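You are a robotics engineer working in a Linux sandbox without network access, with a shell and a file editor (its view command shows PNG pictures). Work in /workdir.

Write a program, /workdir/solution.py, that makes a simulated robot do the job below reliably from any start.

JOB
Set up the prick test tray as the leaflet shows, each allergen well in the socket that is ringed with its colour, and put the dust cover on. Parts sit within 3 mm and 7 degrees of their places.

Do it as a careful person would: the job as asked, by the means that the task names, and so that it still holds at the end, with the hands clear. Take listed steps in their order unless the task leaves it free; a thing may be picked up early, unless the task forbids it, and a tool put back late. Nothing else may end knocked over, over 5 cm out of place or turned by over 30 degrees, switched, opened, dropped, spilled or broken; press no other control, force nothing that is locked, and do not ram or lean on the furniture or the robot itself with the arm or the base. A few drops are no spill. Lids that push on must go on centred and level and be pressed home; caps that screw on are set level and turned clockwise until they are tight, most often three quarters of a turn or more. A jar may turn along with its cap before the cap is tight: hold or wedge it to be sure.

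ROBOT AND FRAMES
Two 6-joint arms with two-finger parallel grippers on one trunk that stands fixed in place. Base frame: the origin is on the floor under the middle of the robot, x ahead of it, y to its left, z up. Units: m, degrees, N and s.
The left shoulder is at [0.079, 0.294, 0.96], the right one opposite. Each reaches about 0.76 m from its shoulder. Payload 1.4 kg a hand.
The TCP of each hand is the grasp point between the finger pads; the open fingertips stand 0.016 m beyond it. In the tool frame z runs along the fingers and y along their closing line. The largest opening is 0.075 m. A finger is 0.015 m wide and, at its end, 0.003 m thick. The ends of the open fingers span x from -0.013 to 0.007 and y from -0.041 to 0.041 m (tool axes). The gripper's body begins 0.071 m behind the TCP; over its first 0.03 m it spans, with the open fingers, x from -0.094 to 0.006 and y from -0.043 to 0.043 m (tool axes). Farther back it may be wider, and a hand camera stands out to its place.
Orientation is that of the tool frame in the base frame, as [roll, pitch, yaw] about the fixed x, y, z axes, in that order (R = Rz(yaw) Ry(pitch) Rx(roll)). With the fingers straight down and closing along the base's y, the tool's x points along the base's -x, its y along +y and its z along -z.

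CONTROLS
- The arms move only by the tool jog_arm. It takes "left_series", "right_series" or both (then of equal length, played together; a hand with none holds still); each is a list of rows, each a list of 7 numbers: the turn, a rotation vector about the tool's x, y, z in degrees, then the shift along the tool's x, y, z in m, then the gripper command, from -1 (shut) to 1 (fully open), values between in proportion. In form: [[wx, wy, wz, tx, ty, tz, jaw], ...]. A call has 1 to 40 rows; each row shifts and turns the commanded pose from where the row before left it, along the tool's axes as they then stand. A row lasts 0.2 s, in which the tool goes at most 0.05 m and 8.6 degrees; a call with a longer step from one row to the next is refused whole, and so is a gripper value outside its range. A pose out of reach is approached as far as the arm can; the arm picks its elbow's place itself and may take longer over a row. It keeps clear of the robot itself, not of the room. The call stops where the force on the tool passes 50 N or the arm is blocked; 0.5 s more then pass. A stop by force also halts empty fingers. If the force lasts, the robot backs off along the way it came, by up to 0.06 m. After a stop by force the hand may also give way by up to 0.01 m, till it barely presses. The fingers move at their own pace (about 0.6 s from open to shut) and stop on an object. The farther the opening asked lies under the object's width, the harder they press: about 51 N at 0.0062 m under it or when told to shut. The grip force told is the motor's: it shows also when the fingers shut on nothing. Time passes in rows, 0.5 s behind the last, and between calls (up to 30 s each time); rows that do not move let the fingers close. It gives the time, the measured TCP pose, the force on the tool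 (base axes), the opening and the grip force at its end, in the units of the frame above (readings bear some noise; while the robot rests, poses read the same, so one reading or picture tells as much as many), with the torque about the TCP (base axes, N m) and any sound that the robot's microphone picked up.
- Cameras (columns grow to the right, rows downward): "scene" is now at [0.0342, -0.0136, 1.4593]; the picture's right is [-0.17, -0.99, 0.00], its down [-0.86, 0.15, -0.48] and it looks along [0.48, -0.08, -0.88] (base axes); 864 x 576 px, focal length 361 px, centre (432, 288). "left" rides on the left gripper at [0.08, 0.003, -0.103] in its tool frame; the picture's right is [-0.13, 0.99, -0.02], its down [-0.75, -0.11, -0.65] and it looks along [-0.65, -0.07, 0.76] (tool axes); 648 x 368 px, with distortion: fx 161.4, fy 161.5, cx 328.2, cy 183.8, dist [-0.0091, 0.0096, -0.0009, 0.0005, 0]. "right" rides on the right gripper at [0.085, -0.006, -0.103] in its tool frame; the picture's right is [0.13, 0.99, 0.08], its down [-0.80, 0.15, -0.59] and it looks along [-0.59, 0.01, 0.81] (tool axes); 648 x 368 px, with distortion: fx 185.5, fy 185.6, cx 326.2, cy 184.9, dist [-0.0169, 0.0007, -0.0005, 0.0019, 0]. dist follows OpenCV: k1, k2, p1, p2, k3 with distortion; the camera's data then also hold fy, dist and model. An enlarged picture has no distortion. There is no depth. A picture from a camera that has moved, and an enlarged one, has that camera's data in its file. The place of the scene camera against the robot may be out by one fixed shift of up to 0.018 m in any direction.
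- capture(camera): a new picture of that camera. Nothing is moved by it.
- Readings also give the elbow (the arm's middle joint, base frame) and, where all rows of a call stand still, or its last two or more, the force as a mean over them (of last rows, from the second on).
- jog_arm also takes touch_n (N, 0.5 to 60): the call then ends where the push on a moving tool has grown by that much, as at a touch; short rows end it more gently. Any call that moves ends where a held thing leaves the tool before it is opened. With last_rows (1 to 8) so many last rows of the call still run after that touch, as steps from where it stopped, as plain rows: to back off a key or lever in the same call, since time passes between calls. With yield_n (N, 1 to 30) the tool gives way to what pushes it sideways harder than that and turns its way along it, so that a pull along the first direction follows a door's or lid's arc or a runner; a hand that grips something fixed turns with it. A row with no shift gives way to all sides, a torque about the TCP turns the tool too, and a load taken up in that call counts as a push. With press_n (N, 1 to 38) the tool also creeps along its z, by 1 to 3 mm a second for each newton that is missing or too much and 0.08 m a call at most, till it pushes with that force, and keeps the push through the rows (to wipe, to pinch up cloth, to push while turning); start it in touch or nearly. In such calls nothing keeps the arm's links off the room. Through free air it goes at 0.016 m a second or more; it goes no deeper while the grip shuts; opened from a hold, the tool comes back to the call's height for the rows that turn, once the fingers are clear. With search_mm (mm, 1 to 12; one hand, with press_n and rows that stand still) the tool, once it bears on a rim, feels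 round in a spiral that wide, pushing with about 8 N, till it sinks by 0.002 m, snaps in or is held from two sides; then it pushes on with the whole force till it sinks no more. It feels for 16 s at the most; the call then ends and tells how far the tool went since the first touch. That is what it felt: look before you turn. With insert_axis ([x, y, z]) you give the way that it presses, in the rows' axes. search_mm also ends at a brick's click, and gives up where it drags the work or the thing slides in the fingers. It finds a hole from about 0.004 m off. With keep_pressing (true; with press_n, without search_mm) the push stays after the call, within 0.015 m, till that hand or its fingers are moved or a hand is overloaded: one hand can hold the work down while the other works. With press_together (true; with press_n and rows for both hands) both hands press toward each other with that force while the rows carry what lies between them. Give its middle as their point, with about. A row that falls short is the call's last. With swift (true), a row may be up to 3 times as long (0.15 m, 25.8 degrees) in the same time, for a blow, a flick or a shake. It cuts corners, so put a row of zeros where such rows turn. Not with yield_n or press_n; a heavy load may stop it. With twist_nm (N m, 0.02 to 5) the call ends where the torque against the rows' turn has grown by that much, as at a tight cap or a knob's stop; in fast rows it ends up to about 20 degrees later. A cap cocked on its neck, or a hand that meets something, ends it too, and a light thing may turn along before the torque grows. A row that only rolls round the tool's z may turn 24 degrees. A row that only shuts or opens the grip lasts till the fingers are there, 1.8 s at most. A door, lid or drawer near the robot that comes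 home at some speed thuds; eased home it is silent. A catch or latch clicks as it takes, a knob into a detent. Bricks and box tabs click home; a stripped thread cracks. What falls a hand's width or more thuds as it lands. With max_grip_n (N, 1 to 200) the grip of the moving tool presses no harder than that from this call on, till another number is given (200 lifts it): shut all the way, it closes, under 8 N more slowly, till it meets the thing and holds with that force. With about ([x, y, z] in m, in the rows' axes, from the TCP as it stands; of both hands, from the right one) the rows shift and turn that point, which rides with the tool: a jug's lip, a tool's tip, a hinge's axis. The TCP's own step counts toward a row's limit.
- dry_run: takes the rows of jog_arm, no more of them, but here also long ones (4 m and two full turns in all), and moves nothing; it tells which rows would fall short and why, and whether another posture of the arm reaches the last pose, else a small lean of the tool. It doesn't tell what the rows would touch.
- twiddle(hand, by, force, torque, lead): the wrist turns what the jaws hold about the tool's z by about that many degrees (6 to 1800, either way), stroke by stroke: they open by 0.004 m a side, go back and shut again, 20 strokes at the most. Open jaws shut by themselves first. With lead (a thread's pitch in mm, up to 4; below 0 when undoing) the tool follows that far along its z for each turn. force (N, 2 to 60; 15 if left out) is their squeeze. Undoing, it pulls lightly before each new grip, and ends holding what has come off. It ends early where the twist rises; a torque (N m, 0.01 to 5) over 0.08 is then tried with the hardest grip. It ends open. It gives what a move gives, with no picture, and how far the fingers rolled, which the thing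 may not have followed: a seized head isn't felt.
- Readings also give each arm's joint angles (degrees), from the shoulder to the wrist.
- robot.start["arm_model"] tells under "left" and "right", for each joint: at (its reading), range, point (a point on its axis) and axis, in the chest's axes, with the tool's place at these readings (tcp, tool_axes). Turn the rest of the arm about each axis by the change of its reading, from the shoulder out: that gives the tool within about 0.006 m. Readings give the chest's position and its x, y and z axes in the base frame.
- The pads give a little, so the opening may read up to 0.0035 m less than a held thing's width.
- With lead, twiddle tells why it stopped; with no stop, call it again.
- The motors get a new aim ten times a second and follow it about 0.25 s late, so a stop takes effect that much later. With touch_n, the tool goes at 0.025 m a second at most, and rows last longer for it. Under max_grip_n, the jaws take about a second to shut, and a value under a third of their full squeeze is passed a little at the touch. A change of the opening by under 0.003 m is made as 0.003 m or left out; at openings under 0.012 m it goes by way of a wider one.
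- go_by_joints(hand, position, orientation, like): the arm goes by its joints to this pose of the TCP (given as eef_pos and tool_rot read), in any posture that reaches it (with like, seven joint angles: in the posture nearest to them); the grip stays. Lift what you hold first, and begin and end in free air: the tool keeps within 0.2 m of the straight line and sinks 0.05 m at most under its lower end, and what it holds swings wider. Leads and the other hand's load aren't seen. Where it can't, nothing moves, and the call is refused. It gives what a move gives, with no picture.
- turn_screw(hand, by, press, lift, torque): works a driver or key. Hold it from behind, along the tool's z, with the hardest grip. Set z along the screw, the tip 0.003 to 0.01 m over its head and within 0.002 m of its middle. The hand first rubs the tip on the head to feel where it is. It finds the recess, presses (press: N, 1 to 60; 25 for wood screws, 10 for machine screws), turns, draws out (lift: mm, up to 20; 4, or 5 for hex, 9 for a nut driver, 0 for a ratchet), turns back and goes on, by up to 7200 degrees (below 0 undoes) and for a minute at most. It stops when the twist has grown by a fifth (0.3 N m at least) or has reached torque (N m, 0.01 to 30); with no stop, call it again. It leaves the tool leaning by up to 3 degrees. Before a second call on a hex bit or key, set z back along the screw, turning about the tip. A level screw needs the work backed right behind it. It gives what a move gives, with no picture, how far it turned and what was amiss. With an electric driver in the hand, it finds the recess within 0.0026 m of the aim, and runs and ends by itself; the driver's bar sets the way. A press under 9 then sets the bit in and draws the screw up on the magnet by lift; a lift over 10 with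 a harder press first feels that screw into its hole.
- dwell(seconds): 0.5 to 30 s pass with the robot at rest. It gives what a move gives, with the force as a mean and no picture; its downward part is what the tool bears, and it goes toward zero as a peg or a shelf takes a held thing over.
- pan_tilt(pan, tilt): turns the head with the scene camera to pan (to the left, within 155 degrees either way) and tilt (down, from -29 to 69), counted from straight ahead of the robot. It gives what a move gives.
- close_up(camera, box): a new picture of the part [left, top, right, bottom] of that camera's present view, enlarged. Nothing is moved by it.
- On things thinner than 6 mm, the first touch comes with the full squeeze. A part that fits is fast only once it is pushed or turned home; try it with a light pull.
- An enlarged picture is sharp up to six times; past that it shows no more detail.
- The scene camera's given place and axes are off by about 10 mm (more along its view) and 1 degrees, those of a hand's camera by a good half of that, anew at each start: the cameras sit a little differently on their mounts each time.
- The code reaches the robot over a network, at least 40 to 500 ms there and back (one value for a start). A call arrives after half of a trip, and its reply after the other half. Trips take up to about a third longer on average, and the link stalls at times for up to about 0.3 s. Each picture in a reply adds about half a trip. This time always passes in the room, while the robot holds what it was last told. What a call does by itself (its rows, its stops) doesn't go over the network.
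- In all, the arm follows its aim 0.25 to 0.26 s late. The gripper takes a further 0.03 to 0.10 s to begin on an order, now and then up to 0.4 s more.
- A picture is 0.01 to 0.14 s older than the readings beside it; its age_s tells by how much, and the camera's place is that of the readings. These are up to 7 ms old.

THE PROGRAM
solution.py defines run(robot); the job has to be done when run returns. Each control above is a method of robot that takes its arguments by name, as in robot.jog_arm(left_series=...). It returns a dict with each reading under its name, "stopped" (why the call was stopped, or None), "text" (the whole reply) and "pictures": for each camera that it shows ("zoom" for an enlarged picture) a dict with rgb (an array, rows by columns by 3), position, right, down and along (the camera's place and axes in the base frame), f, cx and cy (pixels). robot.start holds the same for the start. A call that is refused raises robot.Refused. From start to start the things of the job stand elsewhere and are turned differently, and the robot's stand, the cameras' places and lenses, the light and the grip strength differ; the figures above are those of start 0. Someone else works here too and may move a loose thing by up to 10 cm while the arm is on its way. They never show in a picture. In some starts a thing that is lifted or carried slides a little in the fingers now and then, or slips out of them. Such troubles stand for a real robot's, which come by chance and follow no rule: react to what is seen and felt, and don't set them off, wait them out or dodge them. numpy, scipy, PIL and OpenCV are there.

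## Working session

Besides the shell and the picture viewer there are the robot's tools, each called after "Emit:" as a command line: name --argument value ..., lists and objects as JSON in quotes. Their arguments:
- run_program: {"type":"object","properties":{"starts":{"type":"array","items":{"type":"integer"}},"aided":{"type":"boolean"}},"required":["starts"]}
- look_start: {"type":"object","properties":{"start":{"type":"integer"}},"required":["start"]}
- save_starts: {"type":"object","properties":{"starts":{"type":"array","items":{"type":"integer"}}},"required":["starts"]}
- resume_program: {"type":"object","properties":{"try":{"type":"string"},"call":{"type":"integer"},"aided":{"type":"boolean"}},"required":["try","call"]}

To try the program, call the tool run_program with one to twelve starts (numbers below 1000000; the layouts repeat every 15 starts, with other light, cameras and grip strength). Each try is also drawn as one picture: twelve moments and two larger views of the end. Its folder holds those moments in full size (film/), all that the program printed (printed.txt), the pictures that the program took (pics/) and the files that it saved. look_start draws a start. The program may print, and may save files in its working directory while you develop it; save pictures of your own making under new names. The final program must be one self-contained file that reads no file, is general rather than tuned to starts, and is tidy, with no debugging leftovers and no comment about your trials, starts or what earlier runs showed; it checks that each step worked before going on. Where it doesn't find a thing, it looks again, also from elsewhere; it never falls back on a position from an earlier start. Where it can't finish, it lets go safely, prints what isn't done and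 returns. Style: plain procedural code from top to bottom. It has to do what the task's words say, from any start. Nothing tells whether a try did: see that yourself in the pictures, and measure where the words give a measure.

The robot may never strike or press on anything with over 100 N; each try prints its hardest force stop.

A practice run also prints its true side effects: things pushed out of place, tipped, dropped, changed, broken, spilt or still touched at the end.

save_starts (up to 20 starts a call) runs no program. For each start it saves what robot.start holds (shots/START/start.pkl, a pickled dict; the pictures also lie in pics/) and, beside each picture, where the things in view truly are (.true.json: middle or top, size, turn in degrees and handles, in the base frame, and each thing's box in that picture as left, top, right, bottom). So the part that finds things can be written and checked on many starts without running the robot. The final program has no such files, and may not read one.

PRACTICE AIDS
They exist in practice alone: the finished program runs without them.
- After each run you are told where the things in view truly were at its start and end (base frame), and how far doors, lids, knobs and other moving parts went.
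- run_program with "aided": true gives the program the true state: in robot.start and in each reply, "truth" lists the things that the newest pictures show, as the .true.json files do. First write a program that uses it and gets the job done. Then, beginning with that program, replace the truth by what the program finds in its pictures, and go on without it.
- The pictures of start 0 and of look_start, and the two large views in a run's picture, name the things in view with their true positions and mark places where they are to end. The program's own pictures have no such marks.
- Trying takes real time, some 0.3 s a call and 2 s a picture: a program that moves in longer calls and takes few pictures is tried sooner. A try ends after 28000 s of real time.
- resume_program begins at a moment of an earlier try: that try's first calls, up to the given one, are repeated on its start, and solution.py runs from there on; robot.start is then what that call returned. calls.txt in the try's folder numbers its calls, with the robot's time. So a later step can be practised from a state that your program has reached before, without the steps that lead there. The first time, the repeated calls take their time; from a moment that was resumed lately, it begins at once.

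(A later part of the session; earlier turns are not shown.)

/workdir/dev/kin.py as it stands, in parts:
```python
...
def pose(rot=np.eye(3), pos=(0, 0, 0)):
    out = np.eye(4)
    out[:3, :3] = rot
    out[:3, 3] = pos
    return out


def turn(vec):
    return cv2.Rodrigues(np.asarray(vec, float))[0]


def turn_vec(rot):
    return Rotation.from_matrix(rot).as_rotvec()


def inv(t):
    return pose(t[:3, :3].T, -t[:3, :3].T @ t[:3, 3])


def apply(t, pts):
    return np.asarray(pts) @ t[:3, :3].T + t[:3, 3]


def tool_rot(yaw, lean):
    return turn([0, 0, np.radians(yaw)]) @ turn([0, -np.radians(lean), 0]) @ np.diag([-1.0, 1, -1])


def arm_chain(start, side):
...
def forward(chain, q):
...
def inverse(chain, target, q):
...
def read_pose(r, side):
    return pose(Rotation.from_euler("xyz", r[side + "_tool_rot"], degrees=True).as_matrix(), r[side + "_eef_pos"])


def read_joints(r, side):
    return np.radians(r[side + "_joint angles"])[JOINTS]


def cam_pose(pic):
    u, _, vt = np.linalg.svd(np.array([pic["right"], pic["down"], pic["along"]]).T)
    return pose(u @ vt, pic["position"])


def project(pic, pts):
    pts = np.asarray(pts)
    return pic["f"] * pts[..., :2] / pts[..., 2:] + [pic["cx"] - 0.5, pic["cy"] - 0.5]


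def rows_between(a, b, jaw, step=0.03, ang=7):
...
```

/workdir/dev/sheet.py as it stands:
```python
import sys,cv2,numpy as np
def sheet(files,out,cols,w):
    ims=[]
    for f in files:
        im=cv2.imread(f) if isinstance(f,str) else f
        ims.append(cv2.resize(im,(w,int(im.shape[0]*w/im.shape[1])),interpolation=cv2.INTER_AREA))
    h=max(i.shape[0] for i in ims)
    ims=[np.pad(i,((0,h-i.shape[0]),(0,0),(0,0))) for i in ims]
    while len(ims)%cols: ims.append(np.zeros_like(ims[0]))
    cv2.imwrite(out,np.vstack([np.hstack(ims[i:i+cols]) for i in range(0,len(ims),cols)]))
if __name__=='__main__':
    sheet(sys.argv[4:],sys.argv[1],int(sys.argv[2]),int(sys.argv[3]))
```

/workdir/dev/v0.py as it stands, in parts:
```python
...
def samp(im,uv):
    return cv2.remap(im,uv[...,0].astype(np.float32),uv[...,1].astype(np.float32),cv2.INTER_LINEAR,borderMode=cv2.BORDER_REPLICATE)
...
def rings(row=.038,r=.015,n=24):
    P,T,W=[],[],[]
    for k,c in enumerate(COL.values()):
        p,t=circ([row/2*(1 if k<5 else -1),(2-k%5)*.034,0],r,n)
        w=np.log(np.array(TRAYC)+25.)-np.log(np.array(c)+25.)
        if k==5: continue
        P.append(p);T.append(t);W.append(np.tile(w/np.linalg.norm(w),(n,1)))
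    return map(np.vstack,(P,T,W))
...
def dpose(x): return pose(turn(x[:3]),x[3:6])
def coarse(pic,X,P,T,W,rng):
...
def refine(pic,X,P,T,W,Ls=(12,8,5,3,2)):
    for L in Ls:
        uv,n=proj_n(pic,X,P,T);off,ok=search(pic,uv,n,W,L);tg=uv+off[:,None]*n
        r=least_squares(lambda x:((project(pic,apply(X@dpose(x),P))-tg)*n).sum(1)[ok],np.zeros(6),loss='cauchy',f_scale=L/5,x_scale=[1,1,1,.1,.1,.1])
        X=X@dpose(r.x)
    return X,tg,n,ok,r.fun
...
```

```bash
cd /workdir/dev && cat > a2.py <<'E'
from v0 import *
import pickle
np.set_printoptions(precision=2,suppress=True,linewidth=200)
D=pickle.load(open('/tmp/a1.pkl','rb'));L=D['log'];st=D['start']
ch={s:arm_chain(st,s) for s in('left','right')}
mount={s:inv(read_pose(st,s))@cam_pose(st['pictures'][s]) for s in ch}
def geom(chain,q):
    t=np.eye(4);A=[];P=[]
    for i in range(6):
        p=chain['point'][i];A.append(t[:3,:3]@chain['axis'][i]);P.append(apply(t,p))
        rot=turn(chain['axis'][i]*(q[i]-chain['at'][i]));t=t@pose(rot,p-rot@p)
    t=t@chain['tool'];A=np.array(A);P=np.array(P)
    masses=[(1,1.2,(P[1]+P[2])/2),(2,.85,(P[2]+P[3])/2),(3,.46,P[4]),(4,.35,P[5]),(5,.6,apply(t,[-.04,0,-.1]))]
    tau=np.array([sum(np.cross(c-P[i],[0,0,-9.81*m])@A[i] for j,m,c in masses if j>=i) for i in range(6)])
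    return t,tau
E=[];last={}
for e in L:
    if 'r' not in e: continue
    s=e['side'];q=read_joints(e['r'],s);T=read_pose(e['r'],s)
    e['fkerr']=(forward(ch[s],q)[0]-T)[:3,3]*1000
    for _ in range(2):
        t,J=forward(ch[s],q);q=q+np.linalg.pinv(J[:3])@(T-t)[:3,3]
    e['q']=q
    if s not in last: last[s]=q.copy()
    b=np.radians(.15)
    last[s]=np.clip(last[s],q-b,q+b);e['lash']=(last[s]-q)/b
    if e.get('good',0)>150: E.append(e);e['tau']=geom(ch[s],q)[1]
print('fk',np.abs([e['fkerr'] for e in E]).max(0))
def res(x,pr=False):
    tray=pose(turn([0,0,x[3]]),x[:3]);out=[]
    for e in E:
        p=x[5:29] if e['side']=='left' else x[29:53]
        T=forward(ch[e['side']],e['q']+p[:6]+p[6:12]*e['tau']+p[18:24]*e['lash'])[0]@mount[e['side']]@dpose(p[12:18])
        X=e['X'].copy();X[:3,3]*=x[4]
        d=inv(tray)@T@X
        if pr: print(e['side'],e['tag'],d[:3,3]*1000,np.degrees(turn_vec(d[:3,:3])))
        out+=[d[:3,3]/.0005,turn_vec(d[:3,:3])/.002]
    sig=np.r_[[.04]*6,[.003]*3,[.02]*3,[.01]*3,[.005]*3,[.004]*6]
    return np.concatenate(out+[x[5:]/np.tile(sig,2)])
r=least_squares(res,np.r_[.52,-.04,.766,.14,1,np.zeros(48)]);x=r.x
res(x,True);print(list(x[:3]),np.degrees(x[3]),x[4]);sd=np.sqrt(np.diag(np.linalg.inv(r.jac.T@r.jac)));print(sd[:5]*1000)
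for p in(x[5:29],x[29:]): print(np.degrees(p[:12]),np.degrees(p[12:15]),p[15:18]*1000,np.degrees(p[18:]))
E
python3 a2.py
```

```text
fk [0.57 0.53 0.84]
left big [ 2.54 21.91  2.13] [-0.43  0.12 -0.  ]
left big [ -0.9  -11.75  -0.32] [0.03 0.31 0.03]
left big [-0.11 -1.25  0.83] [0.06 0.12 0.18]
left big [-0.56  2.43  1.27] [-0.11  0.18  0.13]
left big [-2.58 -1.94 -1.04] [ 0.12  0.26 -0.01]
left big [-3.02  2.3  -0.28] [0.76 0.25 0.07]
left big [-1.74  0.09  0.23] [ 0.   -0.15  0.32]
left big [ 1.18 -2.52 -1.02] [-0.71 -0.   -0.05]
left big [-0.13 -1.3  -0.64] [-0.08  0.09 -0.14]
left small [-0.57 -0.02 -0.58] [ 0.09  0.24 -0.17]
left small [ 0.42  1.42 -0.46] [ 0.3   0.05 -0.02]
left small [ 0.55 -1.02  0.77] [-0.11  0.01 -0.06]
left small [ 0.7  -2.35  0.96] [-0.29 -0.03 -0.06]
left small [ 2.11 -1.    0.41] [-0.05 -0.23  0.02]
left small [ 1.79 -0.98  0.62] [ 0.08 -0.26  0.02]
left small [ 1.06 -0.95 -0.14] [ 0.07 -0.12  0.04]
left small [-0.93 -0.29 -0.94] [ 0.26  0.12 -0.03]
left small [-0.8   0.21 -1.02] [ 0.36  0.07 -0.1 ]
left small [ 0.22 -1.35 -0.16] [-0.   -0.14 -0.02]
left small [ 0.75 -1.92  0.17] [ 0.01 -0.15 -0.01]
right big [ 1.43  1.41 -1.85] [-0.04 -0.29  0.14]
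right big [ 3.65  0.35 -0.4 ] [ 0.19 -0.15  0.09]
right big [ 0.66  0.94 -1.8 ] [ 0.13 -0.04  0.11]
right big [-2.2   0.72 -1.4 ] [ 0.14 -0.05  0.11]
right big [-1.28 -0.99 -0.94] [0.09 0.09 0.01]
right big [ 0.41 -0.36  0.78] [ 0.19 -0.16 -0.04]
right big [ 2.29 -2.15  1.19] [ 0.32 -0.2  -0.02]
right big [-1.95 -0.77  0.23] [-0.06  0.34  0.29]
right big [-0.31 -0.23  0.31] [-0.04  0.07 -0.09]
right small [-0.47 -0.07  0.34] [-0.02  0.07 -0.09]
right small [0.26 0.   0.57] [ 0.05 -0.11 -0.15]
right small [-0.11 -0.03  0.41] [ 0.04 -0.   -0.12]
right small [-0.39 -0.13  0.29] [-0.04  0.06 -0.11]
right small [-0.62  0.58  0.01] [-0.03  0.12 -0.07]
right small [-0.28  0.23  0.37] [-0.01 -0.04 -0.  ]
right small [0.09 0.09 0.51] [ 0.03 -0.02 -0.04]
right small [-0.49 -0.03 -0.04] [-0.06  0.1  -0.04]
right small [0.49 0.52 0.73] [ 0.08 -0.15 -0.02]
right small [-0.52  0.11 -0.04] [-0.01  0.09 -0.03]
right small [-0.62  0.08 -0.05] [-0.02  0.15 -0.04]
[np.float64(0.5200843962706396), np.float64(-0.04016761315989059), np.float64(0.7922432809081159)] 8.113521188879297 1.020661009515958
[0.69 1.21 2.54 2.22 1.53]
[ -1.23   3.61 -10.1   13.21   0.72  -0.69   0.    -0.04   0.17   1.65  -0.05  -0.02] [-1.25 -0.18 -0.02] [-1.63  6.61  9.84] [ 0.08  0.03  0.05 -0.14  0.55 -0.03]
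[-0.04 -3.3  -0.02  4.13 -0.31 -3.28 -0.    0.16 -0.37  0.27  0.15  0.02] [0.14 0.57 0.08] [ 1.23  6.16 -7.52] [ 0.12  0.05 -0.03  0.09  0.09  0.04]
```

```bash
cd /workdir/dev && sed -i "s/if e.get('good',0)>150:/if e.get('good',0)>170:/; s/np.r_\[.52,-.04,.766,.14,1,np.zeros(48)\])/np.r_[.52,-.04,.766,.14,1,np.zeros(48)],loss='soft_l1')/" a2.py && for b in .15 .3; do sed -i "s/b=np.radians([.0-9]*)/b=np.radians($b)/" a2.py; python3 a2.py | awk 'NR<22 || NR>38'; done
```

```text
fk [0.57 0.53 0.84]
left big [-3.97 -0.24  0.68] [0.03 0.11 0.02]
left big [-2.48  0.81  0.52] [0.15 0.03 0.  ]
left big [1.65 0.14 0.12] [ 0.07  0.01 -0.1 ]
left big [-2.47  1.32 -0.64] [0.21 0.08 0.08]
left big [-3.38  3.81  0.64] [0.09 0.06 0.18]
left big [-3.78  0.2   0.06] [-0.05  0.08  0.04]
left big [ 4.84  0.03 -0.28] [-0.14 -0.25 -0.1 ]
left big [-0.56 -0.25 -0.61] [ 0.    0.05 -0.03]
left small [ 0.09 -0.09 -0.3 ] [ 0.02  0.03 -0.06]
left small [ 0.5   0.22 -0.21] [ 0.03  0.03 -0.02]
left small [ 0.81 -0.01  0.05] [-0.04 -0.03  0.05]
left small [0.89 0.1  0.3 ] [-0.08 -0.04  0.08]
left small [ 0.94 -0.02  0.35] [-0.1  -0.08  0.02]
left small [ 0.15 -0.22  0.6 ] [ 0.   -0.08  0.01]
left small [ 0.29 -0.47  0.43] [-0.09 -0.04  0.03]
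left small [-0.12 -0.31 -0.19] [-0.01  0.03 -0.01]
left small [-0.1  -0.27 -0.24] [ 0.04  0.02 -0.07]
left small [-0.03 -0.4  -0.36] [-0.04 -0.02 -0.  ]
left small [-0.05 -0.32 -0.68] [0.01 0.05 0.01]
right big [ 1.59  0.96 -0.43] [-0.05 -0.29  0.13]
[np.float64(0.5157874503034315), np.float64(-0.035255210998464966), np.float64(0.7788435245173675)] 9.171043676029685 1.013259844995418
[1.44 3.28 4.72 4.66 3.18]
[-0.98  0.1  -2.88  9.18  0.75  0.38  0.    0.11 -0.13  0.78 -0.48 -0.  ] [-0.29 -0.02 -0.07] [ 0.97  2.67 10.35] [ 0.15 -0.02 -0.02 -0.04  0.11  0.05]
[ 0.66 -2.31  0.16  2.17 -0.33 -3.61  0.    0.13 -0.09  0.18  1.33  0.01] [-0.05  0.59  0.1 ] [ 1.19  3.74 -5.28] [ 0.13  0.06 -0.01  0.02  0.15  0.02]
fk [0.57 0.53 0.84]
left big [-1.8  -0.2   0.76] [0.03 0.1  0.08]
left big [-1.64  0.53  0.63] [0.14 0.02 0.01]
left big [2.38 0.18 0.04] [ 0.07  0.   -0.09]
left big [-0.86  2.9  -0.76] [0.28 0.05 0.15]
left big [-1.75  4.87  0.54] [0.17 0.05 0.26]
left big [-3.24  0.27  0.02] [-0.04  0.08  0.04]
left big [ 7.52  0.07 -0.38] [-0.16 -0.29 -0.04]
left big [-0.34 -0.11 -0.61] [ 0.01  0.04 -0.  ]
left small [ 0.42 -0.05 -0.25] [ 0.   -0.   -0.03]
left small [ 0.49  0.38 -0.26] [ 0.03  0.06 -0.01]
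left small [0.77 0.07 0.06] [-0.01 -0.02  0.04]
left small [0.63 0.11 0.18] [-0.02 -0.03  0.03]
left small [ 0.94 -0.08  0.32] [-0.12 -0.08  0.  ]
left small [ 0.25 -0.2   0.62] [-0.02 -0.07  0.02]
left small [ 0.21 -0.47  0.38] [-0.09 -0.02  0.01]
left small [-0.19 -0.62 -0.06] [-0.04  0.01 -0.06]
left small [-0.31 -0.39 -0.2 ] [ 0.05  0.05 -0.1 ]
left small [-0.04 -0.71 -0.17] [-0.07 -0.04 -0.05]
left small [-0.26 -0.51 -0.7 ] [ 0.01  0.06 -0.04]
right big [ 1.49  1.03 -0.31] [-0.15 -0.32  0.16]
[np.float64(0.5155132803317736), np.float64(-0.03608963086847782), np.float64(0.7774199727512552)] 9.074731473316346 1.0146021764018112
[1.46 3.28 4.72 4.78 3.18]
[-1.03  0.64 -2.84  8.59  0.77  0.28 -0.    0.09 -0.12  0.95 -0.59 -0.  ] [-0.26 -0.05 -0.09] [0.96 4.01 9.18] [ 0.25 -0.02 -0.03 -0.06  0.09  0.13]
[ 0.58 -2.34  0.55  2.13 -0.32 -3.62 -0.    0.12 -0.1  -0.02  1.36  0.01] [-0.16  0.52  0.08] [ 1.56  3.49 -5.17] [ 0.12  0.12 -0.01  0.03  0.22 -0.  ]
```

```bash
cd /workdir/dev && sed -i "s/b=np.radians([.0-9]*)/b=np.radians(.2)/" a2.py && python3 - <<'E'
src=open('a2.py').read().split("def res(")[0]
exec(src)
def fit(side,use):
    EE=[e for e in E if e['side']==side]
    sig=np.r_[[.05]*6,np.r_[[.005]*3,[.02]*3]*(1 if 'sag' in use else 1e-3),[.01]*3,[.005]*3,[.004]*6,[.005 if 'len' in use else 1e-6]*4,[.02 if 'gain' in use else 1e-6]*6,[.01 if 'sgn' in use else 1e-6]*6]
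    def res(x,pr=False):
        tray=pose(turn([0,0,x[3]]),x[:3]);out=[];p=x[5:]*sig
        c=dict(ch[side]);P=c['point'].copy();tool=c['tool'].copy()
        for k,(a,b) in enumerate(((1,2),(2,3),(3,4),(4,5))):
            d=ch[side]['point'][b]-ch[side]['point'][a];d=d/np.linalg.norm(d)*p[24+k];P[b:]+=d;tool[:3,3]+=d
        c['point']=P;c['tool']=tool
        for e in EE:
            T=forward(c,e['q']+p[:6]+p[6:12]*e['tau']+p[18:24]*e['lash']+p[28:34]*(e['q']-c['at'])+p[34:40]*np.tanh(e['tau']/.1))[0]@mount[side]@dpose(p[12:18])
            X=e['X'].copy();X[:3,3]*=x[4]
            d=inv(tray)@T@X
            out+=[d[:3,3]/.0005,turn_vec(d[:3,:3])/.0015]
        return np.concatenate(out+[x[5:],[(x[4]-.997)/.003]])
    r=least_squares(res,np.r_[.52,-.04,.766,.14,1,np.zeros(40)]);x=r.x;p=x[5:]*sig
    print(side,use,round(r.cost,1),x[:3]*1000,np.degrees(x[3]).round(1),np.abs(r.fun[:6*len(EE)].reshape(-1,6)[:,:3]).max(0)*.5)
    print('    ',np.degrees(p[:12]),p[15:18]*1000,np.degrees(p[18:24]),p[24:28]*1000 if 'len' in use else '',p[28:34]*100 if 'gain' in use else '',np.degrees(p[34:]) if 'sgn' in use else '')
for side in ch:
    for use in ('','sag','sag len','sag gain','sag sgn'): fit(side,use)
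E
```

```text
fk [0.57 0.53 0.84]
left  262.9 [513.31 -48.66 772.3 ] 8.1 [3.74 2.53 1.06]
     [ 0.    3.27 -5.85 10.2   0.7   0.36 -0.    0.    0.    0.   -0.    0.  ] [-1.04  2.6   9.82] [ 0.14  0.01 -0.06 -0.06  0.1  -0.01]   
left sag 207.3 [509.46 -45.36 788.  ] 8.2 [3.8  2.9  1.09]
     [-0.   -0.38 -2.7  11.01  0.8   0.44 -0.    0.17 -0.56  0.98 -0.9  -0.01] [-0.81  4.07  8.4 ] [ 0.14 -0.01 -0.03 -0.06  0.16  0.02]   
left sag len 122.3 [496.49 -36.46 750.88] 8.1 [3.71 2.11 0.58]
     [ 0.   -0.48  0.2   7.91  0.77  0.39  0.    0.3  -0.67  0.48 -0.37 -0.01] [-1.5   4.07  9.16] [ 0.13 -0.   -0.02 -0.02  0.18  0.02] [-20.34  -1.04   6.61   3.08]  
left sag gain 174.5 [507.14 -40.8  776.37] 8.4 [3.92 2.41 2.29]
     [-0.    3.72 -2.92  9.1   0.78  0.4  -0.   -0.28 -0.28  0.6   0.1  -0.01] [-1.52 -1.49 11.23] [ 0.15  0.   -0.03 -0.05  0.18  0.04]  [-1.2   1.52 -2.87 -1.64 -0.07 -0.16] 
left sag sgn 205.6 [509.23 -45.19 788.46] 8.2 [3.73 2.89 1.08]
     [ 0.   -0.44 -2.66 10.55  0.82  0.45  0.    0.17 -0.53  0.92  0.42 -0.01] [-0.83  4.23  7.97] [ 0.14 -0.01 -0.03 -0.06  0.2   0.02]   [-0.   -0.02 -0.11  0.42 -0.34 -0.02]
right  44.7 [522.57 -37.47 761.43] 8.4 [0.65 0.95 0.99]
     [ 0.    0.49  0.8  -0.56 -0.38 -3.58  0.    0.    0.    0.    0.   -0.  ] [2.84 3.48 0.13] [ 0.13  0.09 -0.04 -0.02  0.09  0.01]   
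right sag 34.3 [521.51 -38.65 763.85] 8.4 [0.46 0.85 1.05]
     [ 0.   -0.33  1.23 -0.04 -0.35 -3.59  0.    0.03 -0.12  0.55  1.85  0.02] [2.55 1.62 1.39] [ 0.13  0.06 -0.02 -0.01  0.1   0.  ]   
right sag len 32.0 [517.92 -40.69 770.12] 8.4 [0.4  0.67 1.03]
     [-0.    0.02  0.84  0.63 -0.35 -3.55 -0.    0.01 -0.21  0.65  1.79  0.02] [ 2.26  2.92 -0.68] [ 0.13  0.06 -0.02 -0.01  0.12  0.  ] [ 0.91 -3.21 -1.6   1.36]  
right sag gain 28.0 [524.08 -41.55 769.63] 8.0 [0.42 0.66 1.1 ]
     [-0.    0.2   0.1   0.91 -0.31 -3.39 -0.   -0.08 -0.07  0.07  0.38  0.01] [ 2.28  2.8  -0.24] [ 0.13  0.05 -0.02 -0.02  0.08 -0.01]  [-0.67  1.65  0.43 -0.78 -1.07 -0.41] 
right sag sgn 29.5 [521.55 -38.62 762.57] 8.5 [0.4  0.65 1.01]
     [ 0.   -0.21  1.17 -0.14 -0.39 -3.65  0.    0.03 -0.11  0.55 -0.6   0.01] [2.51 1.16 2.17] [ 0.14  0.05 -0.02  0.    0.08 -0.01]   [-0.   -0.01  0.05  0.15  0.58  0.03]
```

```bash
cd /workdir/dev && cat > a3.py <<'E'
src=open('a2.py').read().split("def res(")[0]
exec(src)
def fit(side,use):
    EE=[e for e in E if e['side']==side]
    sig=np.r_[[.03]*6,np.r_[[.003]*3,[.01]*3]*(1 if 'sag' in use else 1e-3),[.01]*3,[.005]*3,[.004]*6,[.08 if 'tool' in use else 1e-6]*3,[.03 if 'base' in use else 1e-6]*2]
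    def res(x,pr=False):
        tray=pose(turn([0,0,x[3]]),x[:3]);out=[];p=x[5:]*sig
        for e in EE:
            T=forward(ch[side],e['q']+p[:6]+p[6:12]*e['tau']+p[18:24]*e['lash'])[0]@pose(turn(p[24:27]))@mount[side]@dpose(p[12:18])
            X=e['X'].copy();X[:3,3]*=x[4]
            d=inv(tray@pose(turn([p[27],p[28],0])))@T@X
            out+=[d[:3,3]/.0005,turn_vec(d[:3,:3])/.0015]
        return np.concatenate(out+[x[5:],[(x[4]-.997)/.03]])
    r=least_squares(res,np.r_[.52,-.04,.766,.14,1,np.zeros(29)]);x=r.x;p=x[5:]*sig
    print(side,use,round(r.cost,1),x[:3]*1000,np.degrees(x[3]).round(1),x[4].round(4),np.abs(r.fun[:6*len(EE)].reshape(-1,6)[:,:3]).max(0)*.5)
    print('    ',np.degrees(p[:12]),p[15:18]*1000,np.degrees(p[18:24]),np.degrees(p[24:]))
for side in ch:
    for use in ('tool','sag tool','sag base'): fit(side,use)
E
python3 a3.py
```

```text
fk [0.57 0.53 0.84]
left tool 222.1 [512.89 -49.29 757.69] 8.1 1.0372 [4.15 2.23 1.56]
     [-0.    3.7  -5.3   9.13  0.7   0.27 -0.    0.    0.    0.   -0.   -0.  ] [-2.54 -3.98 10.54] [ 0.13  0.01 -0.06 -0.06  0.1   0.  ] [ 0.03 -0.36 -0.09  0.    0.  ]
left sag tool 181.7 [510.12 -46.83 770.41] 8.1 1.0327 [4.16 2.32 1.45]
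     [ 0.    0.91 -2.97  9.77  0.77  0.27 -0.    0.13 -0.42  0.84 -0.56 -0.  ] [-2.37 -2.62  9.85] [ 0.13 -0.01 -0.03 -0.06  0.15  0.02] [ 0.06 -0.36 -0.16 -0.    0.  ]
left sag base 177.4 [508.54 -46.06 764.16] 8.1 1.0311 [4.12 2.33 1.63]
     [-0.    1.68 -3.24  9.55  0.71  0.4  -0.    0.12 -0.37  0.83 -0.62 -0.  ] [-1.99 -3.08  9.77] [ 0.15 -0.01 -0.03 -0.07  0.15  0.06] [-0.    0.   -0.    0.36  0.59]
right tool 43.5 [522.66 -37.43 761.96] 8.4 0.9985 [0.7  0.94 0.98]
     [ 0.    0.49  0.69 -0.46 -0.37 -0.31 -0.    0.    0.    0.    0.    0.  ] [ 1.48  2.46 -0.15] [ 0.13  0.09 -0.04 -0.02  0.09  0.01] [-0.46  0.38 -3.43  0.    0.  ]
right sag tool 35.5 [521.8  -38.5  764.63] 8.4 0.9982 [0.53 0.91 1.12]
     [ 0.   -0.29  0.73 -0.03 -0.32 -0.34  0.    0.03 -0.04  0.45  0.88  0.  ] [1.23 1.47 0.66] [ 0.13  0.06 -0.02 -0.01  0.1   0.01] [-0.5  0.2 -3.4  0.   0. ]
right sag base 22.7 [517.63 -37.69 756.62] 8.3 0.9967 [0.6  0.81 0.54]
     [ 0.    0.71  0.72 -0.19 -0.82 -3.02  0.    0.02 -0.02  0.49  0.75  0.  ] [2.24 2.12 0.76] [ 0.14  0.03 -0.01 -0.    0.11  0.  ] [-0.    0.   -0.    0.3   1.16]
```

```bash
cd /workdir
cd dev && cat > g1.py <<'E'
from v0 import *
import pickle
from sheet import sheet
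D=pickle.load(open('/tmp/a1.pkl','rb'));L=D['log']
V=[e for e in L if e['tag'] in('scene','big') and e['good']>170]
for e in V: e['X'][:3,3]*=36/34
def ortho(e,z,xr,yr,k=4):
    X,Y=np.meshgrid(np.arange(xr[1],xr[0],-1/k),np.arange(yr[1],yr[0],-1/k),indexing='ij')
    uv=project(e['pic'],apply(e['X'],np.stack([X,Y,X*0+z],-1)/1000))
    return samp(e['pic']['rgb'],uv)[...,::-1].copy()
def tri(obs):
    A=np.zeros((3,3));b=np.zeros(3)
    for e,uv in obs:
        C=inv(e['X']);p=e['pic'];d=C[:3,:3]@[(uv[0]+.5-p['cx'])/p['f'],(uv[1]+.5-p['cy'])/p['f'],1];d/=np.linalg.norm(d)
        M=np.eye(3)-np.outer(d,d);A+=M;b+=M@C[:3,3]
    return np.linalg.solve(A,b)*1000
def onz(e,uv,z):
    C=inv(e['X']);p=e['pic'];d=C[:3,:3]@[(uv[0]+.5-p['cx'])/p['f'],(uv[1]+.5-p['cy'])/p['f'],1]
    return (C[:3,3]+d*(z/1000-C[2,3])/d[2])*1000
if __name__=='__main__':
    np.set_printoptions(precision=1,suppress=True)
    s=V[0]
    for name,pts in dict(block=[(86,267),(632,126),(723,333),(149,487)],rim=[(70,269),(645,123),(743,352),(135,518)],railL=[(99,276),(122,272),(173,438),(147,445)],railR=[(613,145),(634,139),(704,294),(680,300)],bot=[(143,533),(741,368)]).items():
        for z in (8,0,-6,-12,-24): print(name,z,[onz(s,p,z)[:2] for p in pts])
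E
python3 g1.py | sed 's/array//g'
```

```text
block 8 [([ 21.6, 146.1]), ([ 61. , -94.7]), ([ -49.6, -108.1]), ([-86.9, 131.3])]
block 0 [([ 27.3, 146.4]), ([ 67.2, -97.1]), ([ -44.6, -110.6]), ([-82.3, 131.4])]
block -6 [([ 31.7, 146.6]), ([ 71.9, -98.8]), ([ -40.8, -112.5]), ([-78.9, 131.5])]
block -12 [([ 36. , 146.8]), ([  76.5, -100.6]), ([ -37.1, -114.4]), ([-75.5, 131.5])]
block -24 [([ 44.6, 147.1]), ([  85.8, -104.1]), ([ -29.6, -118.1]), ([-68.6, 131.7])]
rim 8 [([ 21.6, 152.8]), ([  61.8, -100.6]), ([ -59.8, -114. ]), ([-99.9, 138.1])]
rim 0 [([ 27.3, 153.1]), ([  68. , -103.1]), ([ -54.9, -116.5]), ([-95.4, 138.3])]
rim -6 [([ 31.6, 153.4]), ([  72.7, -104.9]), ([ -51.2, -118.5]), ([-92.1, 138.4])]
rim -12 [([ 36. , 153.6]), ([  77.3, -106.7]), ([ -47.6, -120.4]), ([-88.8, 138.6])]
rim -24 [([ 44.6, 154.1]), ([  86.6, -110.3]), ([ -40.3, -124.2]), ([-82.1, 138.8])]
railL 8 [([ 16.2, 141.2]), ([ 16.9, 131.6]), ([-66.1, 119.5]), ([-67.8, 130.1])]
railL 0 [([ 21.9, 141.4]), ([ 22.6, 131.7]), ([-61.3, 119.5]), ([-63. , 130.1])]
railL -6 [([ 26.2, 141.5]), ([ 26.8, 131.7]), ([-57.7, 119.5]), ([-59.4, 130.2])]
railL -12 [([ 30.5, 141.7]), ([ 31.1, 131.8]), ([-54.1, 119.4]), ([-55.8, 130.3])]
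railL -24 [([ 39., 142.]), ([ 39.7, 131.9]), ([-46.9, 119.4]), ([-48.6, 130.4])]
railR 8 [([ 52.1, -84.4]), ([ 53.9, -94. ]), ([ -29.6, -105. ]), ([-31.1, -94.5])]
railR 0 [([ 58.2, -86.6]), ([ 60. , -96.4]), ([ -24.4, -107.4]), ([-25.9, -96.8])]
railR -6 [([ 62.7, -88.3]), ([ 64.6, -98.1]), ([ -20.5, -109.3]), ([-22. , -98.6])]
railR -12 [([ 67.3, -90. ]), ([ 69.2, -99.9]), ([ -16.6, -111.1]), ([ -18.1, -100.4])]
railR -24 [([ 76.4, -93.3]), ([  78.4, -103.4]), ([  -8.8, -114.8]), ([ -10.3, -103.9])]
bot 8 [([-106.9,  135.8]), ([ -67.2, -111.3])]
bot 0 [([-102.6,  135.9]), ([ -62.4, -113.8])]
bot -6 [([-99.3, 136. ]), ([ -58.8, -115.7])]
bot -12 [([-96. , 136.1]), ([ -55.2, -117.6])]
bot -24 [([-89.5, 136.3]), ([ -48. , -121.4])]
```

```bash
cd /workdir/dev && python3 - <<'E'
s=open('g1.py').read()
s=s.replace("if __name__","""import json
def load(f):
    p=json.load(open(f+'.json'));p['rgb']=cv2.imread(f+'.png')[...,::-1].copy();return p
def rings36():
    P,T,W=rings(.03778,.014934);return P*36/34,T,W
p=load('../runs/003_start0/pics/006_zoom');X=inv(cam_pose(p))@pose(turn([0,0,.145]),[.526,-.047,.752]);X[:3,3]*=36/34
P,T,W=rings36();S3=dict(pic=p,X=refine(p,coarse(p,X,P[::2],T[::2],W[::2],20),P,T,W)[0])
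if __name__""").replace("s=V[0]","s=S3").replace("(8,0,-6,-12,-24)","dict(block=[0],rim=[-4,-8,-12],railL=[6,10],railR=[6,10],bot=[-20,-28])[name]")
open('g1.py','w').write(s)
E
python3 g1.py | sed 's/array//g'; python3 - <<'E'
import sys;sys.path.insert(0,'.')
from g1 import *
e=V[3];im=e['pic']['rgb'][...,::-1]
a=cv2.resize(im[50:200,270:430],None,fx=4,fy=4,interpolation=cv2.INTER_CUBIC)
b=cv2.resize(S3['pic']['rgb'][400:550,100:260,::-1],None,fx=4,fy=4,interpolation=cv2.INTER_CUBIC)
cv2.imwrite('/tmp/a.png',np.hstack([a[::-1,::-1],b]))
E
```

```text
block 0 [([ 46.9, 101.6]), ([  46.9, -100.8]), ([ -48.5, -101.5]), ([-47.6, 101.7])]
rim -4 [([ 50.8, 107.1]), ([  49.7, -106.9]), ([ -55.6, -106.6]), ([-55.4, 109. ])]
rim -8 [([ 53.8, 107.1]), ([  52.7, -108. ]), ([ -53.2, -107.7]), ([-52.9, 109. ])]
rim -12 [([ 56.8, 107. ]), ([  55.7, -109.2]), ([ -50.7, -108.9]), ([-50.5, 109. ])]
railL 6 [([37.2, 98.2]), ([36.4, 90.2]), ([-35.2,  89.7]), ([-35.2,  98.6])]
railL 10 [([34.3, 98.2]), ([33.4, 90.3]), ([-37.8,  89.8]), ([-37.8,  98.6])]
railR 6 [([ 36.3, -89.8]), ([ 36.5, -97.9]), ([-34.9, -99.1]), ([-34.7, -90.4])]
railR 10 [([ 33.3, -88.8]), ([ 33.6, -96.7]), ([-37.5, -98. ]), ([-37.3, -89.3])]
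bot -20 [([-52.2, 107.8]), ([ -52. , -108.2])]
bot -28 [([-47.4, 107.7]), ([ -47.1, -110.5])]
```

View /tmp/a.png

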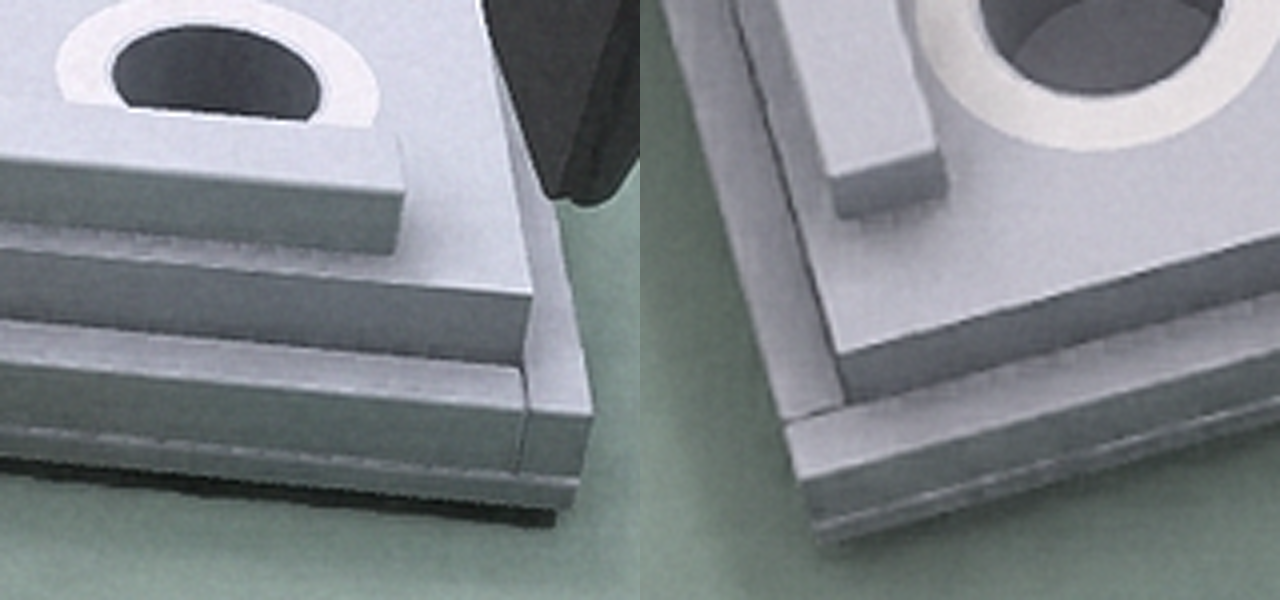

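```bash
cd /workdir
cat > dev/exp2.py <<'E'
import pickle
def run(robot):
    log=[]
    side='left';ch=arm_chain(robot.start,side)
    robot.go_by_joints(hand='right',position=[0.27,-0.42,1.0],orientation=[180,0,180])
    robot.go_by_joints(hand=side,position=[0.33,0.25,.95],orientation=[180,0,180]); cmd=[pose(tool_rot(0,0),[0.33,0.25,.95])]
    t=pose(tool_rot(-30,28),[.50,0.02,.85]);q0=inverse(ch,t,ch['at'])
    robot.jog_arm(left_series=rows_between(cmd[0],t,0));cmd[0]=t
    def goq(qs,tag):
        rows=[]
        for q in qs:
            t=forward(ch,q)[0];rows+=rows_between(cmd[0],t,0);cmd[0]=t
        r=robot.jog_arm(left_series=rows)
        log.append(dict(tag=tag,q=np.array(q),T=read_pose(r,side),qm=read_joints(r,side),F=r['left_force']))
    for sg,n in((1,16),(-1,32),(1,16)):
        for i in range(n):
            q0=q0+np.radians(.08)*sg*np.array([1,1,-1,1,1,1]);goq([q0,q0],'all')
    rng=np.random.default_rng(0)
    for mode in('plain','dither','slow'):
        for i in range(14):
            q=q0+np.radians(rng.uniform(-1.5,1.5,6))
            d=np.radians([.5,.7,-.7,.8,.8,.8])
            if mode=='plain': goq([q,q],mode)
            if mode=='dither': goq([q+d*a for a in(1,1,-.85,-.85,.7,.7,-.55,-.55,.4,.4,-.3,-.3,.2,.2,-.1,0)],mode)
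            if mode=='slow': goq([q+d*a for a in(1.5,1.5,1.2,.9,.7,.5,.3,.2,.1,0,0)],mode)
    pickle.dump(dict(log=log,ch=ch),open('log.pkl','wb'))
    robot.pan_tilt(pan=120,tilt=0)
E
cat dev/kin.py dev/exp2.py > solution.py; python3 -c "import matplotlib; print('mpl')"
```

```text
Traceback (most recent call last):
  File "<string>", line 1, in <module>
    import matplotlib; print('mpl')
    ^^^^^^^^^^^^^^^^^
ModuleNotFoundError: No module named 'matplotlib'
```

Emit:
run_program --starts '[0,4]' --aided true

```text
start 0: the program ran to its end; ended at 180 s after 110 calls; force stops 0; side effects: none; picture: runs/009_start0/film.png
truly, at the start (base frame, m): allergen well middle [0.539, 0.105, 0.762], turned -69.0 degrees; allergen well middle [0.306, -0.134, 0.754], turned -170.0 degrees; allergen well middle [0.282, 0.036, 0.754], turned -37.0 degrees; allergen well middle [0.432, 0.141, 0.762], turned -104.0 degrees; allergen well middle [0.495, 0.148, 0.762], turned 77.0 degrees; allergen well middle [0.561, 0.271, 0.745], turned -172.0 degrees; allergen well middle [0.364, 0.172, 0.762], turned -63.0 degrees; allergen well middle [0.594, 0.163, 0.762], turned -143.0 degrees; allergen well middle [0.439, 0.195, 0.762], turned 36.0 degrees; allergen well middle [0.491, 0.208, 0.762], turned -84.0 degrees; guide plate middle [0.395, -0.052, 0.768], turned -93.0 degrees; twin applicator middle [0.422, -0.202, 0.771], turned -172.0 degrees; twin applicator middle [0.456, -0.197, 0.771], turned -172.0 degrees; twin applicator middle [0.489, -0.192, 0.771], turned -172.0 degrees; twin applicator middle [0.523, -0.188, 0.771], turned -172.0 degrees; twin applicator middle [0.557, -0.183, 0.771], turned -172.0 degrees
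truly, at the end (base frame, m): allergen well middle [0.539, 0.105, 0.762], turned -69.0 degrees; allergen well middle [0.306, -0.134, 0.754], turned -170.0 degrees; allergen well middle [0.282, 0.036, 0.754], turned -37.0 degrees; allergen well middle [0.432, 0.141, 0.762], turned -104.0 degrees; allergen well middle [0.495, 0.148, 0.762], turned 77.0 degrees; allergen well middle [0.561, 0.271, 0.745], turned -172.0 degrees; allergen well middle [0.364, 0.172, 0.762], turned -63.0 degrees; allergen well middle [0.594, 0.163, 0.762], turned -143.0 degrees; allergen well middle [0.439, 0.195, 0.762], turned 36.0 degrees; allergen well middle [0.491, 0.208, 0.762], turned -84.0 degrees; guide plate middle [0.395, -0.052, 0.768], turned -93.0 degrees; twin applicator middle [0.422, -0.202, 0.771], turned -172.0 degrees; twin applicator middle [0.456, -0.197, 0.771], turned -172.0 degrees; twin applicator middle [0.489, -0.192, 0.771], turned -172.0 degrees; twin applicator middle [0.523, -0.188, 0.771], turned -172.0 degrees; twin applicator middle [0.557, -0.183, 0.771], turned -172.0 degrees

start 4: the program ran to its end; ended at 201 s after 110 calls; force stops 0; side effects: none; picture: runs/009_start4/film.png
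truly, at the start (base frame, m): allergen well middle [0.491, 0.201, 0.769], turned 140.0 degrees; allergen well middle [0.328, 0.184, 0.769], turned 102.0 degrees; allergen well middle [0.307, 0.216, 0.769], turned -96.0 degrees; allergen well middle [0.306, 0.159, 0.769], turned -2.0 degrees; allergen well middle [0.561, 0.08, 0.769], turned -12.0 degrees; allergen well middle [0.219, 0.201, 0.753], turned 99.0 degrees; allergen well middle [0.535, 0.207, 0.769], turned 111.0 degrees; allergen well middle [0.24, 0.256, 0.761], turned 116.0 degrees; allergen well middle [0.443, 0.248, 0.769], turned 16.0 degrees; allergen well middle [0.538, 0.279, 0.769], turned -32.0 degrees; guide plate middle [0.372, -0.019, 0.775], turned 87.0 degrees; twin applicator middle [0.394, -0.154, 0.777], turned -171.0 degrees; twin applicator middle [0.427, -0.149, 0.777], turned -171.0 degrees; twin applicator middle [0.459, -0.144, 0.777], turned 9.0 degrees; twin applicator middle [0.492, -0.139, 0.777], turned -171.0 degrees; twin applicator middle [0.525, -0.134, 0.777], turned -171.0 degrees
truly, at the end (base frame, m): allergen well middle [0.491, 0.201, 0.769], turned 140.0 degrees; allergen well middle [0.328, 0.184, 0.769], turned 102.0 degrees; allergen well middle [0.307, 0.216, 0.769], turned -96.0 degrees; allergen well middle [0.306, 0.159, 0.769], turned -2.0 degrees; allergen well middle [0.561, 0.08, 0.769], turned -12.0 degrees; allergen well middle [0.219, 0.201, 0.753], turned 99.0 degrees; allergen well middle [0.535, 0.207, 0.769], turned 111.0 degrees; allergen well middle [0.24, 0.256, 0.761], turned 116.0 degrees; allergen well middle [0.443, 0.248, 0.769], turned 16.0 degrees; allergen well middle [0.538, 0.279, 0.769], turned -32.0 degrees; guide plate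 middle [0.372, -0.019, 0.775], turned 87.0 degrees; twin applicator middle [0.394, -0.154, 0.777], turned -171.0 degrees; twin applicator middle [0.427, -0.149, 0.777], turned -171.0 degrees; twin applicator middle [0.459, -0.144, 0.777], turned 9.0 degrees; twin applicator middle [0.492, -0.139, 0.777], turned -171.0 degrees; twin applicator middle [0.525, -0.134, 0.777], turned -171.0 degrees
```

```bash
cd /workdir/dev && cat > a4.py <<'E'
from kin import *
import pickle,sys
np.set_printoptions(precision=2,suppress=True,linewidth=200)
im=np.full((500,1500,3),255,np.uint8)
for r,s in enumerate((0,4)):
    D=pickle.load(open(f'../runs/009_start{s}/log.pkl','rb'));L=D['log'];ch=D['ch']
    A=[e for e in L if e['tag']=='all'];q=np.degrees([e['q'] for e in A]);m=np.degrees([e['qm'] for e in A]);c=q.mean(0)
    for j in range(6):
        o=np.array([125+250*j,125+250*r]);pts=np.c_[q[:,j]-c[j],-(m[:,j]-c[j])]*65+o
        cv2.line(im,tuple(o+[-100,100]),tuple(o+[100,-100]),(200,200,200));cv2.polylines(im,[pts.astype(np.int32)],False,(200,0,0))
    for mode in('plain','dither','slow'):
        A=[e for e in L if e['tag']==mode];d=np.degrees([e['qm']-e['q'] for e in A]);p=np.array([(e['T']-forward(ch,e['q'])[0])[:3,3]*1000 for e in A])
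        print(s,mode,d.mean(0),d.std(0),p.mean(0),p.std(0),np.std([e['F'] for e in A],0))
cv2.imwrite('/tmp/a.png',im)
E
python3 a4.py
```

```text
0 plain [-0.06  0.    0.06  0.   -0.05  0.03] [0.19 0.45 0.25 0.18 0.21 0.2 ] [-0.01  0.41 -0.39] [1.49 2.08 4.28] [1.59 1.04 0.56]
0 dither [ 0.06  0.02  0.11 -0.01 -0.02  0.08] [0.05 0.11 0.22 0.22 0.09 0.06] [-0.6  -0.28 -0.49] [0.52 0.43 1.11] [1.04 0.77 0.31]
0 slow [ 0.21  0.33  0.25 -0.08  0.31  0.28] [0.04 0.19 0.32 0.32 0.14 0.1 ] [-1.88 -0.23 -4.01] [0.39 0.44 0.81] [0.81 0.56 0.54]
4 plain [-0.06  0.01 -0.08  0.1  -0.07 -0.05] [0.18 0.51 0.39 0.32 0.2  0.21] [0.39 0.21 0.03] [1.06 1.87 4.52] [1.7  1.05 0.48]
4 dither [ 0.07 -0.07  0.18 -0.08  0.01  0.07] [0.07 0.14 0.26 0.21 0.1  0.1 ] [-0.6  -0.2  -0.56] [0.7  0.32 0.99] [0.68 0.53 0.66]
4 slow [ 0.16  0.24  0.31 -0.12  0.28  0.3 ] [0.05 0.15 0.25 0.24 0.15 0.15] [-1.71  0.02 -3.88] [0.33 0.41 0.81] [0.8  0.77 0.48]
```

View /tmp/a.png

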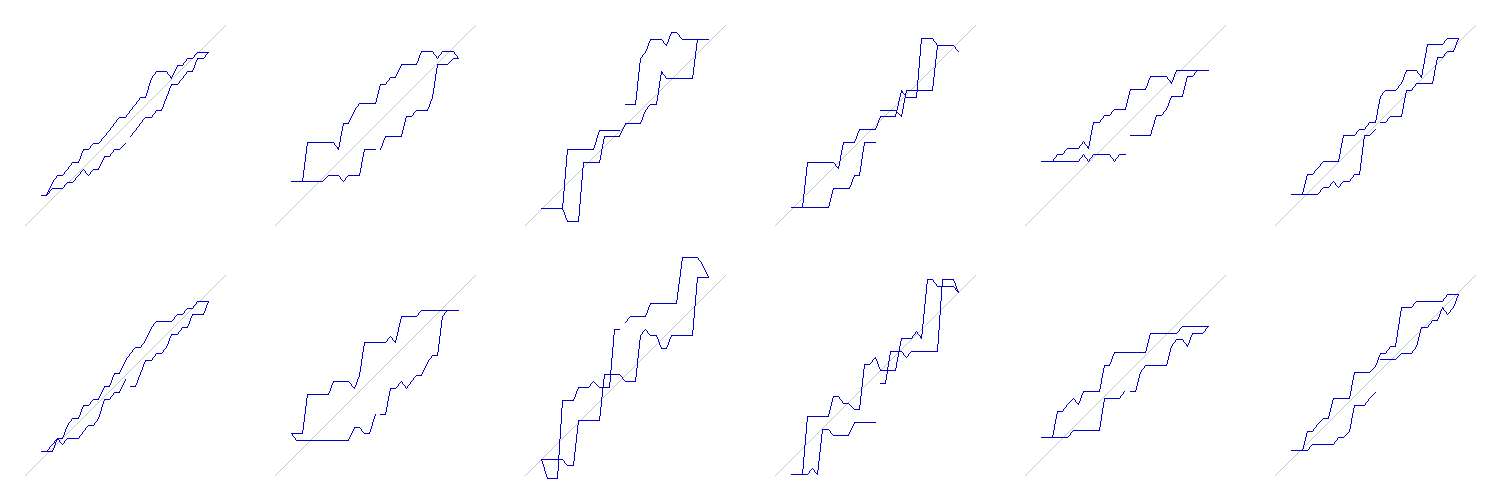

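```bash
cd /workdir
cat > dev/exp3.py <<'E'
import pickle
def run(robot):
    log=[];side='right'
    robot.go_by_joints(hand='left',position=[0.27,0.42,1.0],orientation=[180,0,180])
    robot.go_by_joints(hand='right',position=[0.27,-0.42,1.0],orientation=[180,0,180]);cmd=[pose(tool_rot(0,0),[0.27,-0.42,1.0])]
    robot.pan_tilt(pan=0,tilt=60)
    sc=robot.capture(camera='scene')['pictures']['scene']
    p0=robot.start['pictures'][side];mount=inv(read_pose(robot.start,side))@cam_pose(p0)
    def go(t,jaw):
        r=robot.jog_arm(right_series=rows_between(cmd[0],t,jaw)+[[0,0,0,0,0,0,jaw]]*3);cmd[0]=t;return r
    def zs(p,w=72):
        uv=project(sc,apply(inv(cam_pose(sc)),p)).astype(int).tolist()
        return robot.close_up(camera='scene',box=[uv[0]-w,uv[1]-w*2//3,uv[0]+w,uv[1]+w*2//3])['pictures']['zoom']
    for p in([.52,-.04,.76],[.40,-.05,.76],[.49,-.19,.77],[.51,-.30,.78]): log.append(dict(tag='s',pic=zs(p,84)))
    for x,y,z,yaw,lean in((.5,-.3,.93,0,10),(.5,-.22,.91,60,20),(.52,-.3,.9,100,15),(.55,-.14,.88,0,20),(.52,-.22,.9,-70,15),(.42,-.05,.88,60,10),(.42,-.05,.86,0,10),(.33,-.1,.83,20,25)):
        r=go(pose(tool_rot(yaw,lean),[x,y,z]),-1)
        log.append(dict(tag='h',T=read_pose(r,side),pic=robot.close_up(camera=side,box=[130,0,500,210])['pictures']['zoom']))
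    r=go(pose(tool_rot(20,20),[.33,-.125,.83]),1)
    uv=project(p0,apply(inv(read_pose(r,side)@mount),[.306,-.134,.754])).astype(int).tolist()
    log.append(dict(tag='w',T=read_pose(r,side),pic=robot.close_up(camera=side,box=[uv[0]-70,uv[1]-40,uv[0]+70,uv[1]+40])['pictures']['zoom']))
    go(pose(tool_rot(20,10),[.35,-.1,1.0]),1)
    p=np.array([.35,0.03,1.1]);d=p-sc['position'];d/=np.linalg.norm(d)
    z=np.array([0,1.,0]);z-=d*(z@d);z/=np.linalg.norm(z)
    R=np.c_[d,np.cross(z,d),z]
    for ang,jaw in((0,-1),(0,0),(45,0),(90,-1),(90,1)):
        RR=R@turn([0,0,np.radians(ang+3.5)])
        r=go(pose(RR,p),jaw)
        log.append(dict(tag='f',T=read_pose(r,side),gap=r['right_finger_gap'],pic=zs(apply(read_pose(r,side),[-.03,0,-.04]),84)))
        print(r['stopped'],r['right_joint angles'],r['right_finger_gap'])
    log.append(dict(tag='f',T=read_pose(r,side),gap=r['right_finger_gap'],pic=zs(apply(read_pose(r,side),[0,0,-.12]),150)))
    pickle.dump(dict(log=log),open('log.pkl','wb'))
E
cat dev/kin.py dev/exp3.py > solution.py
```

```text
(no output)
```

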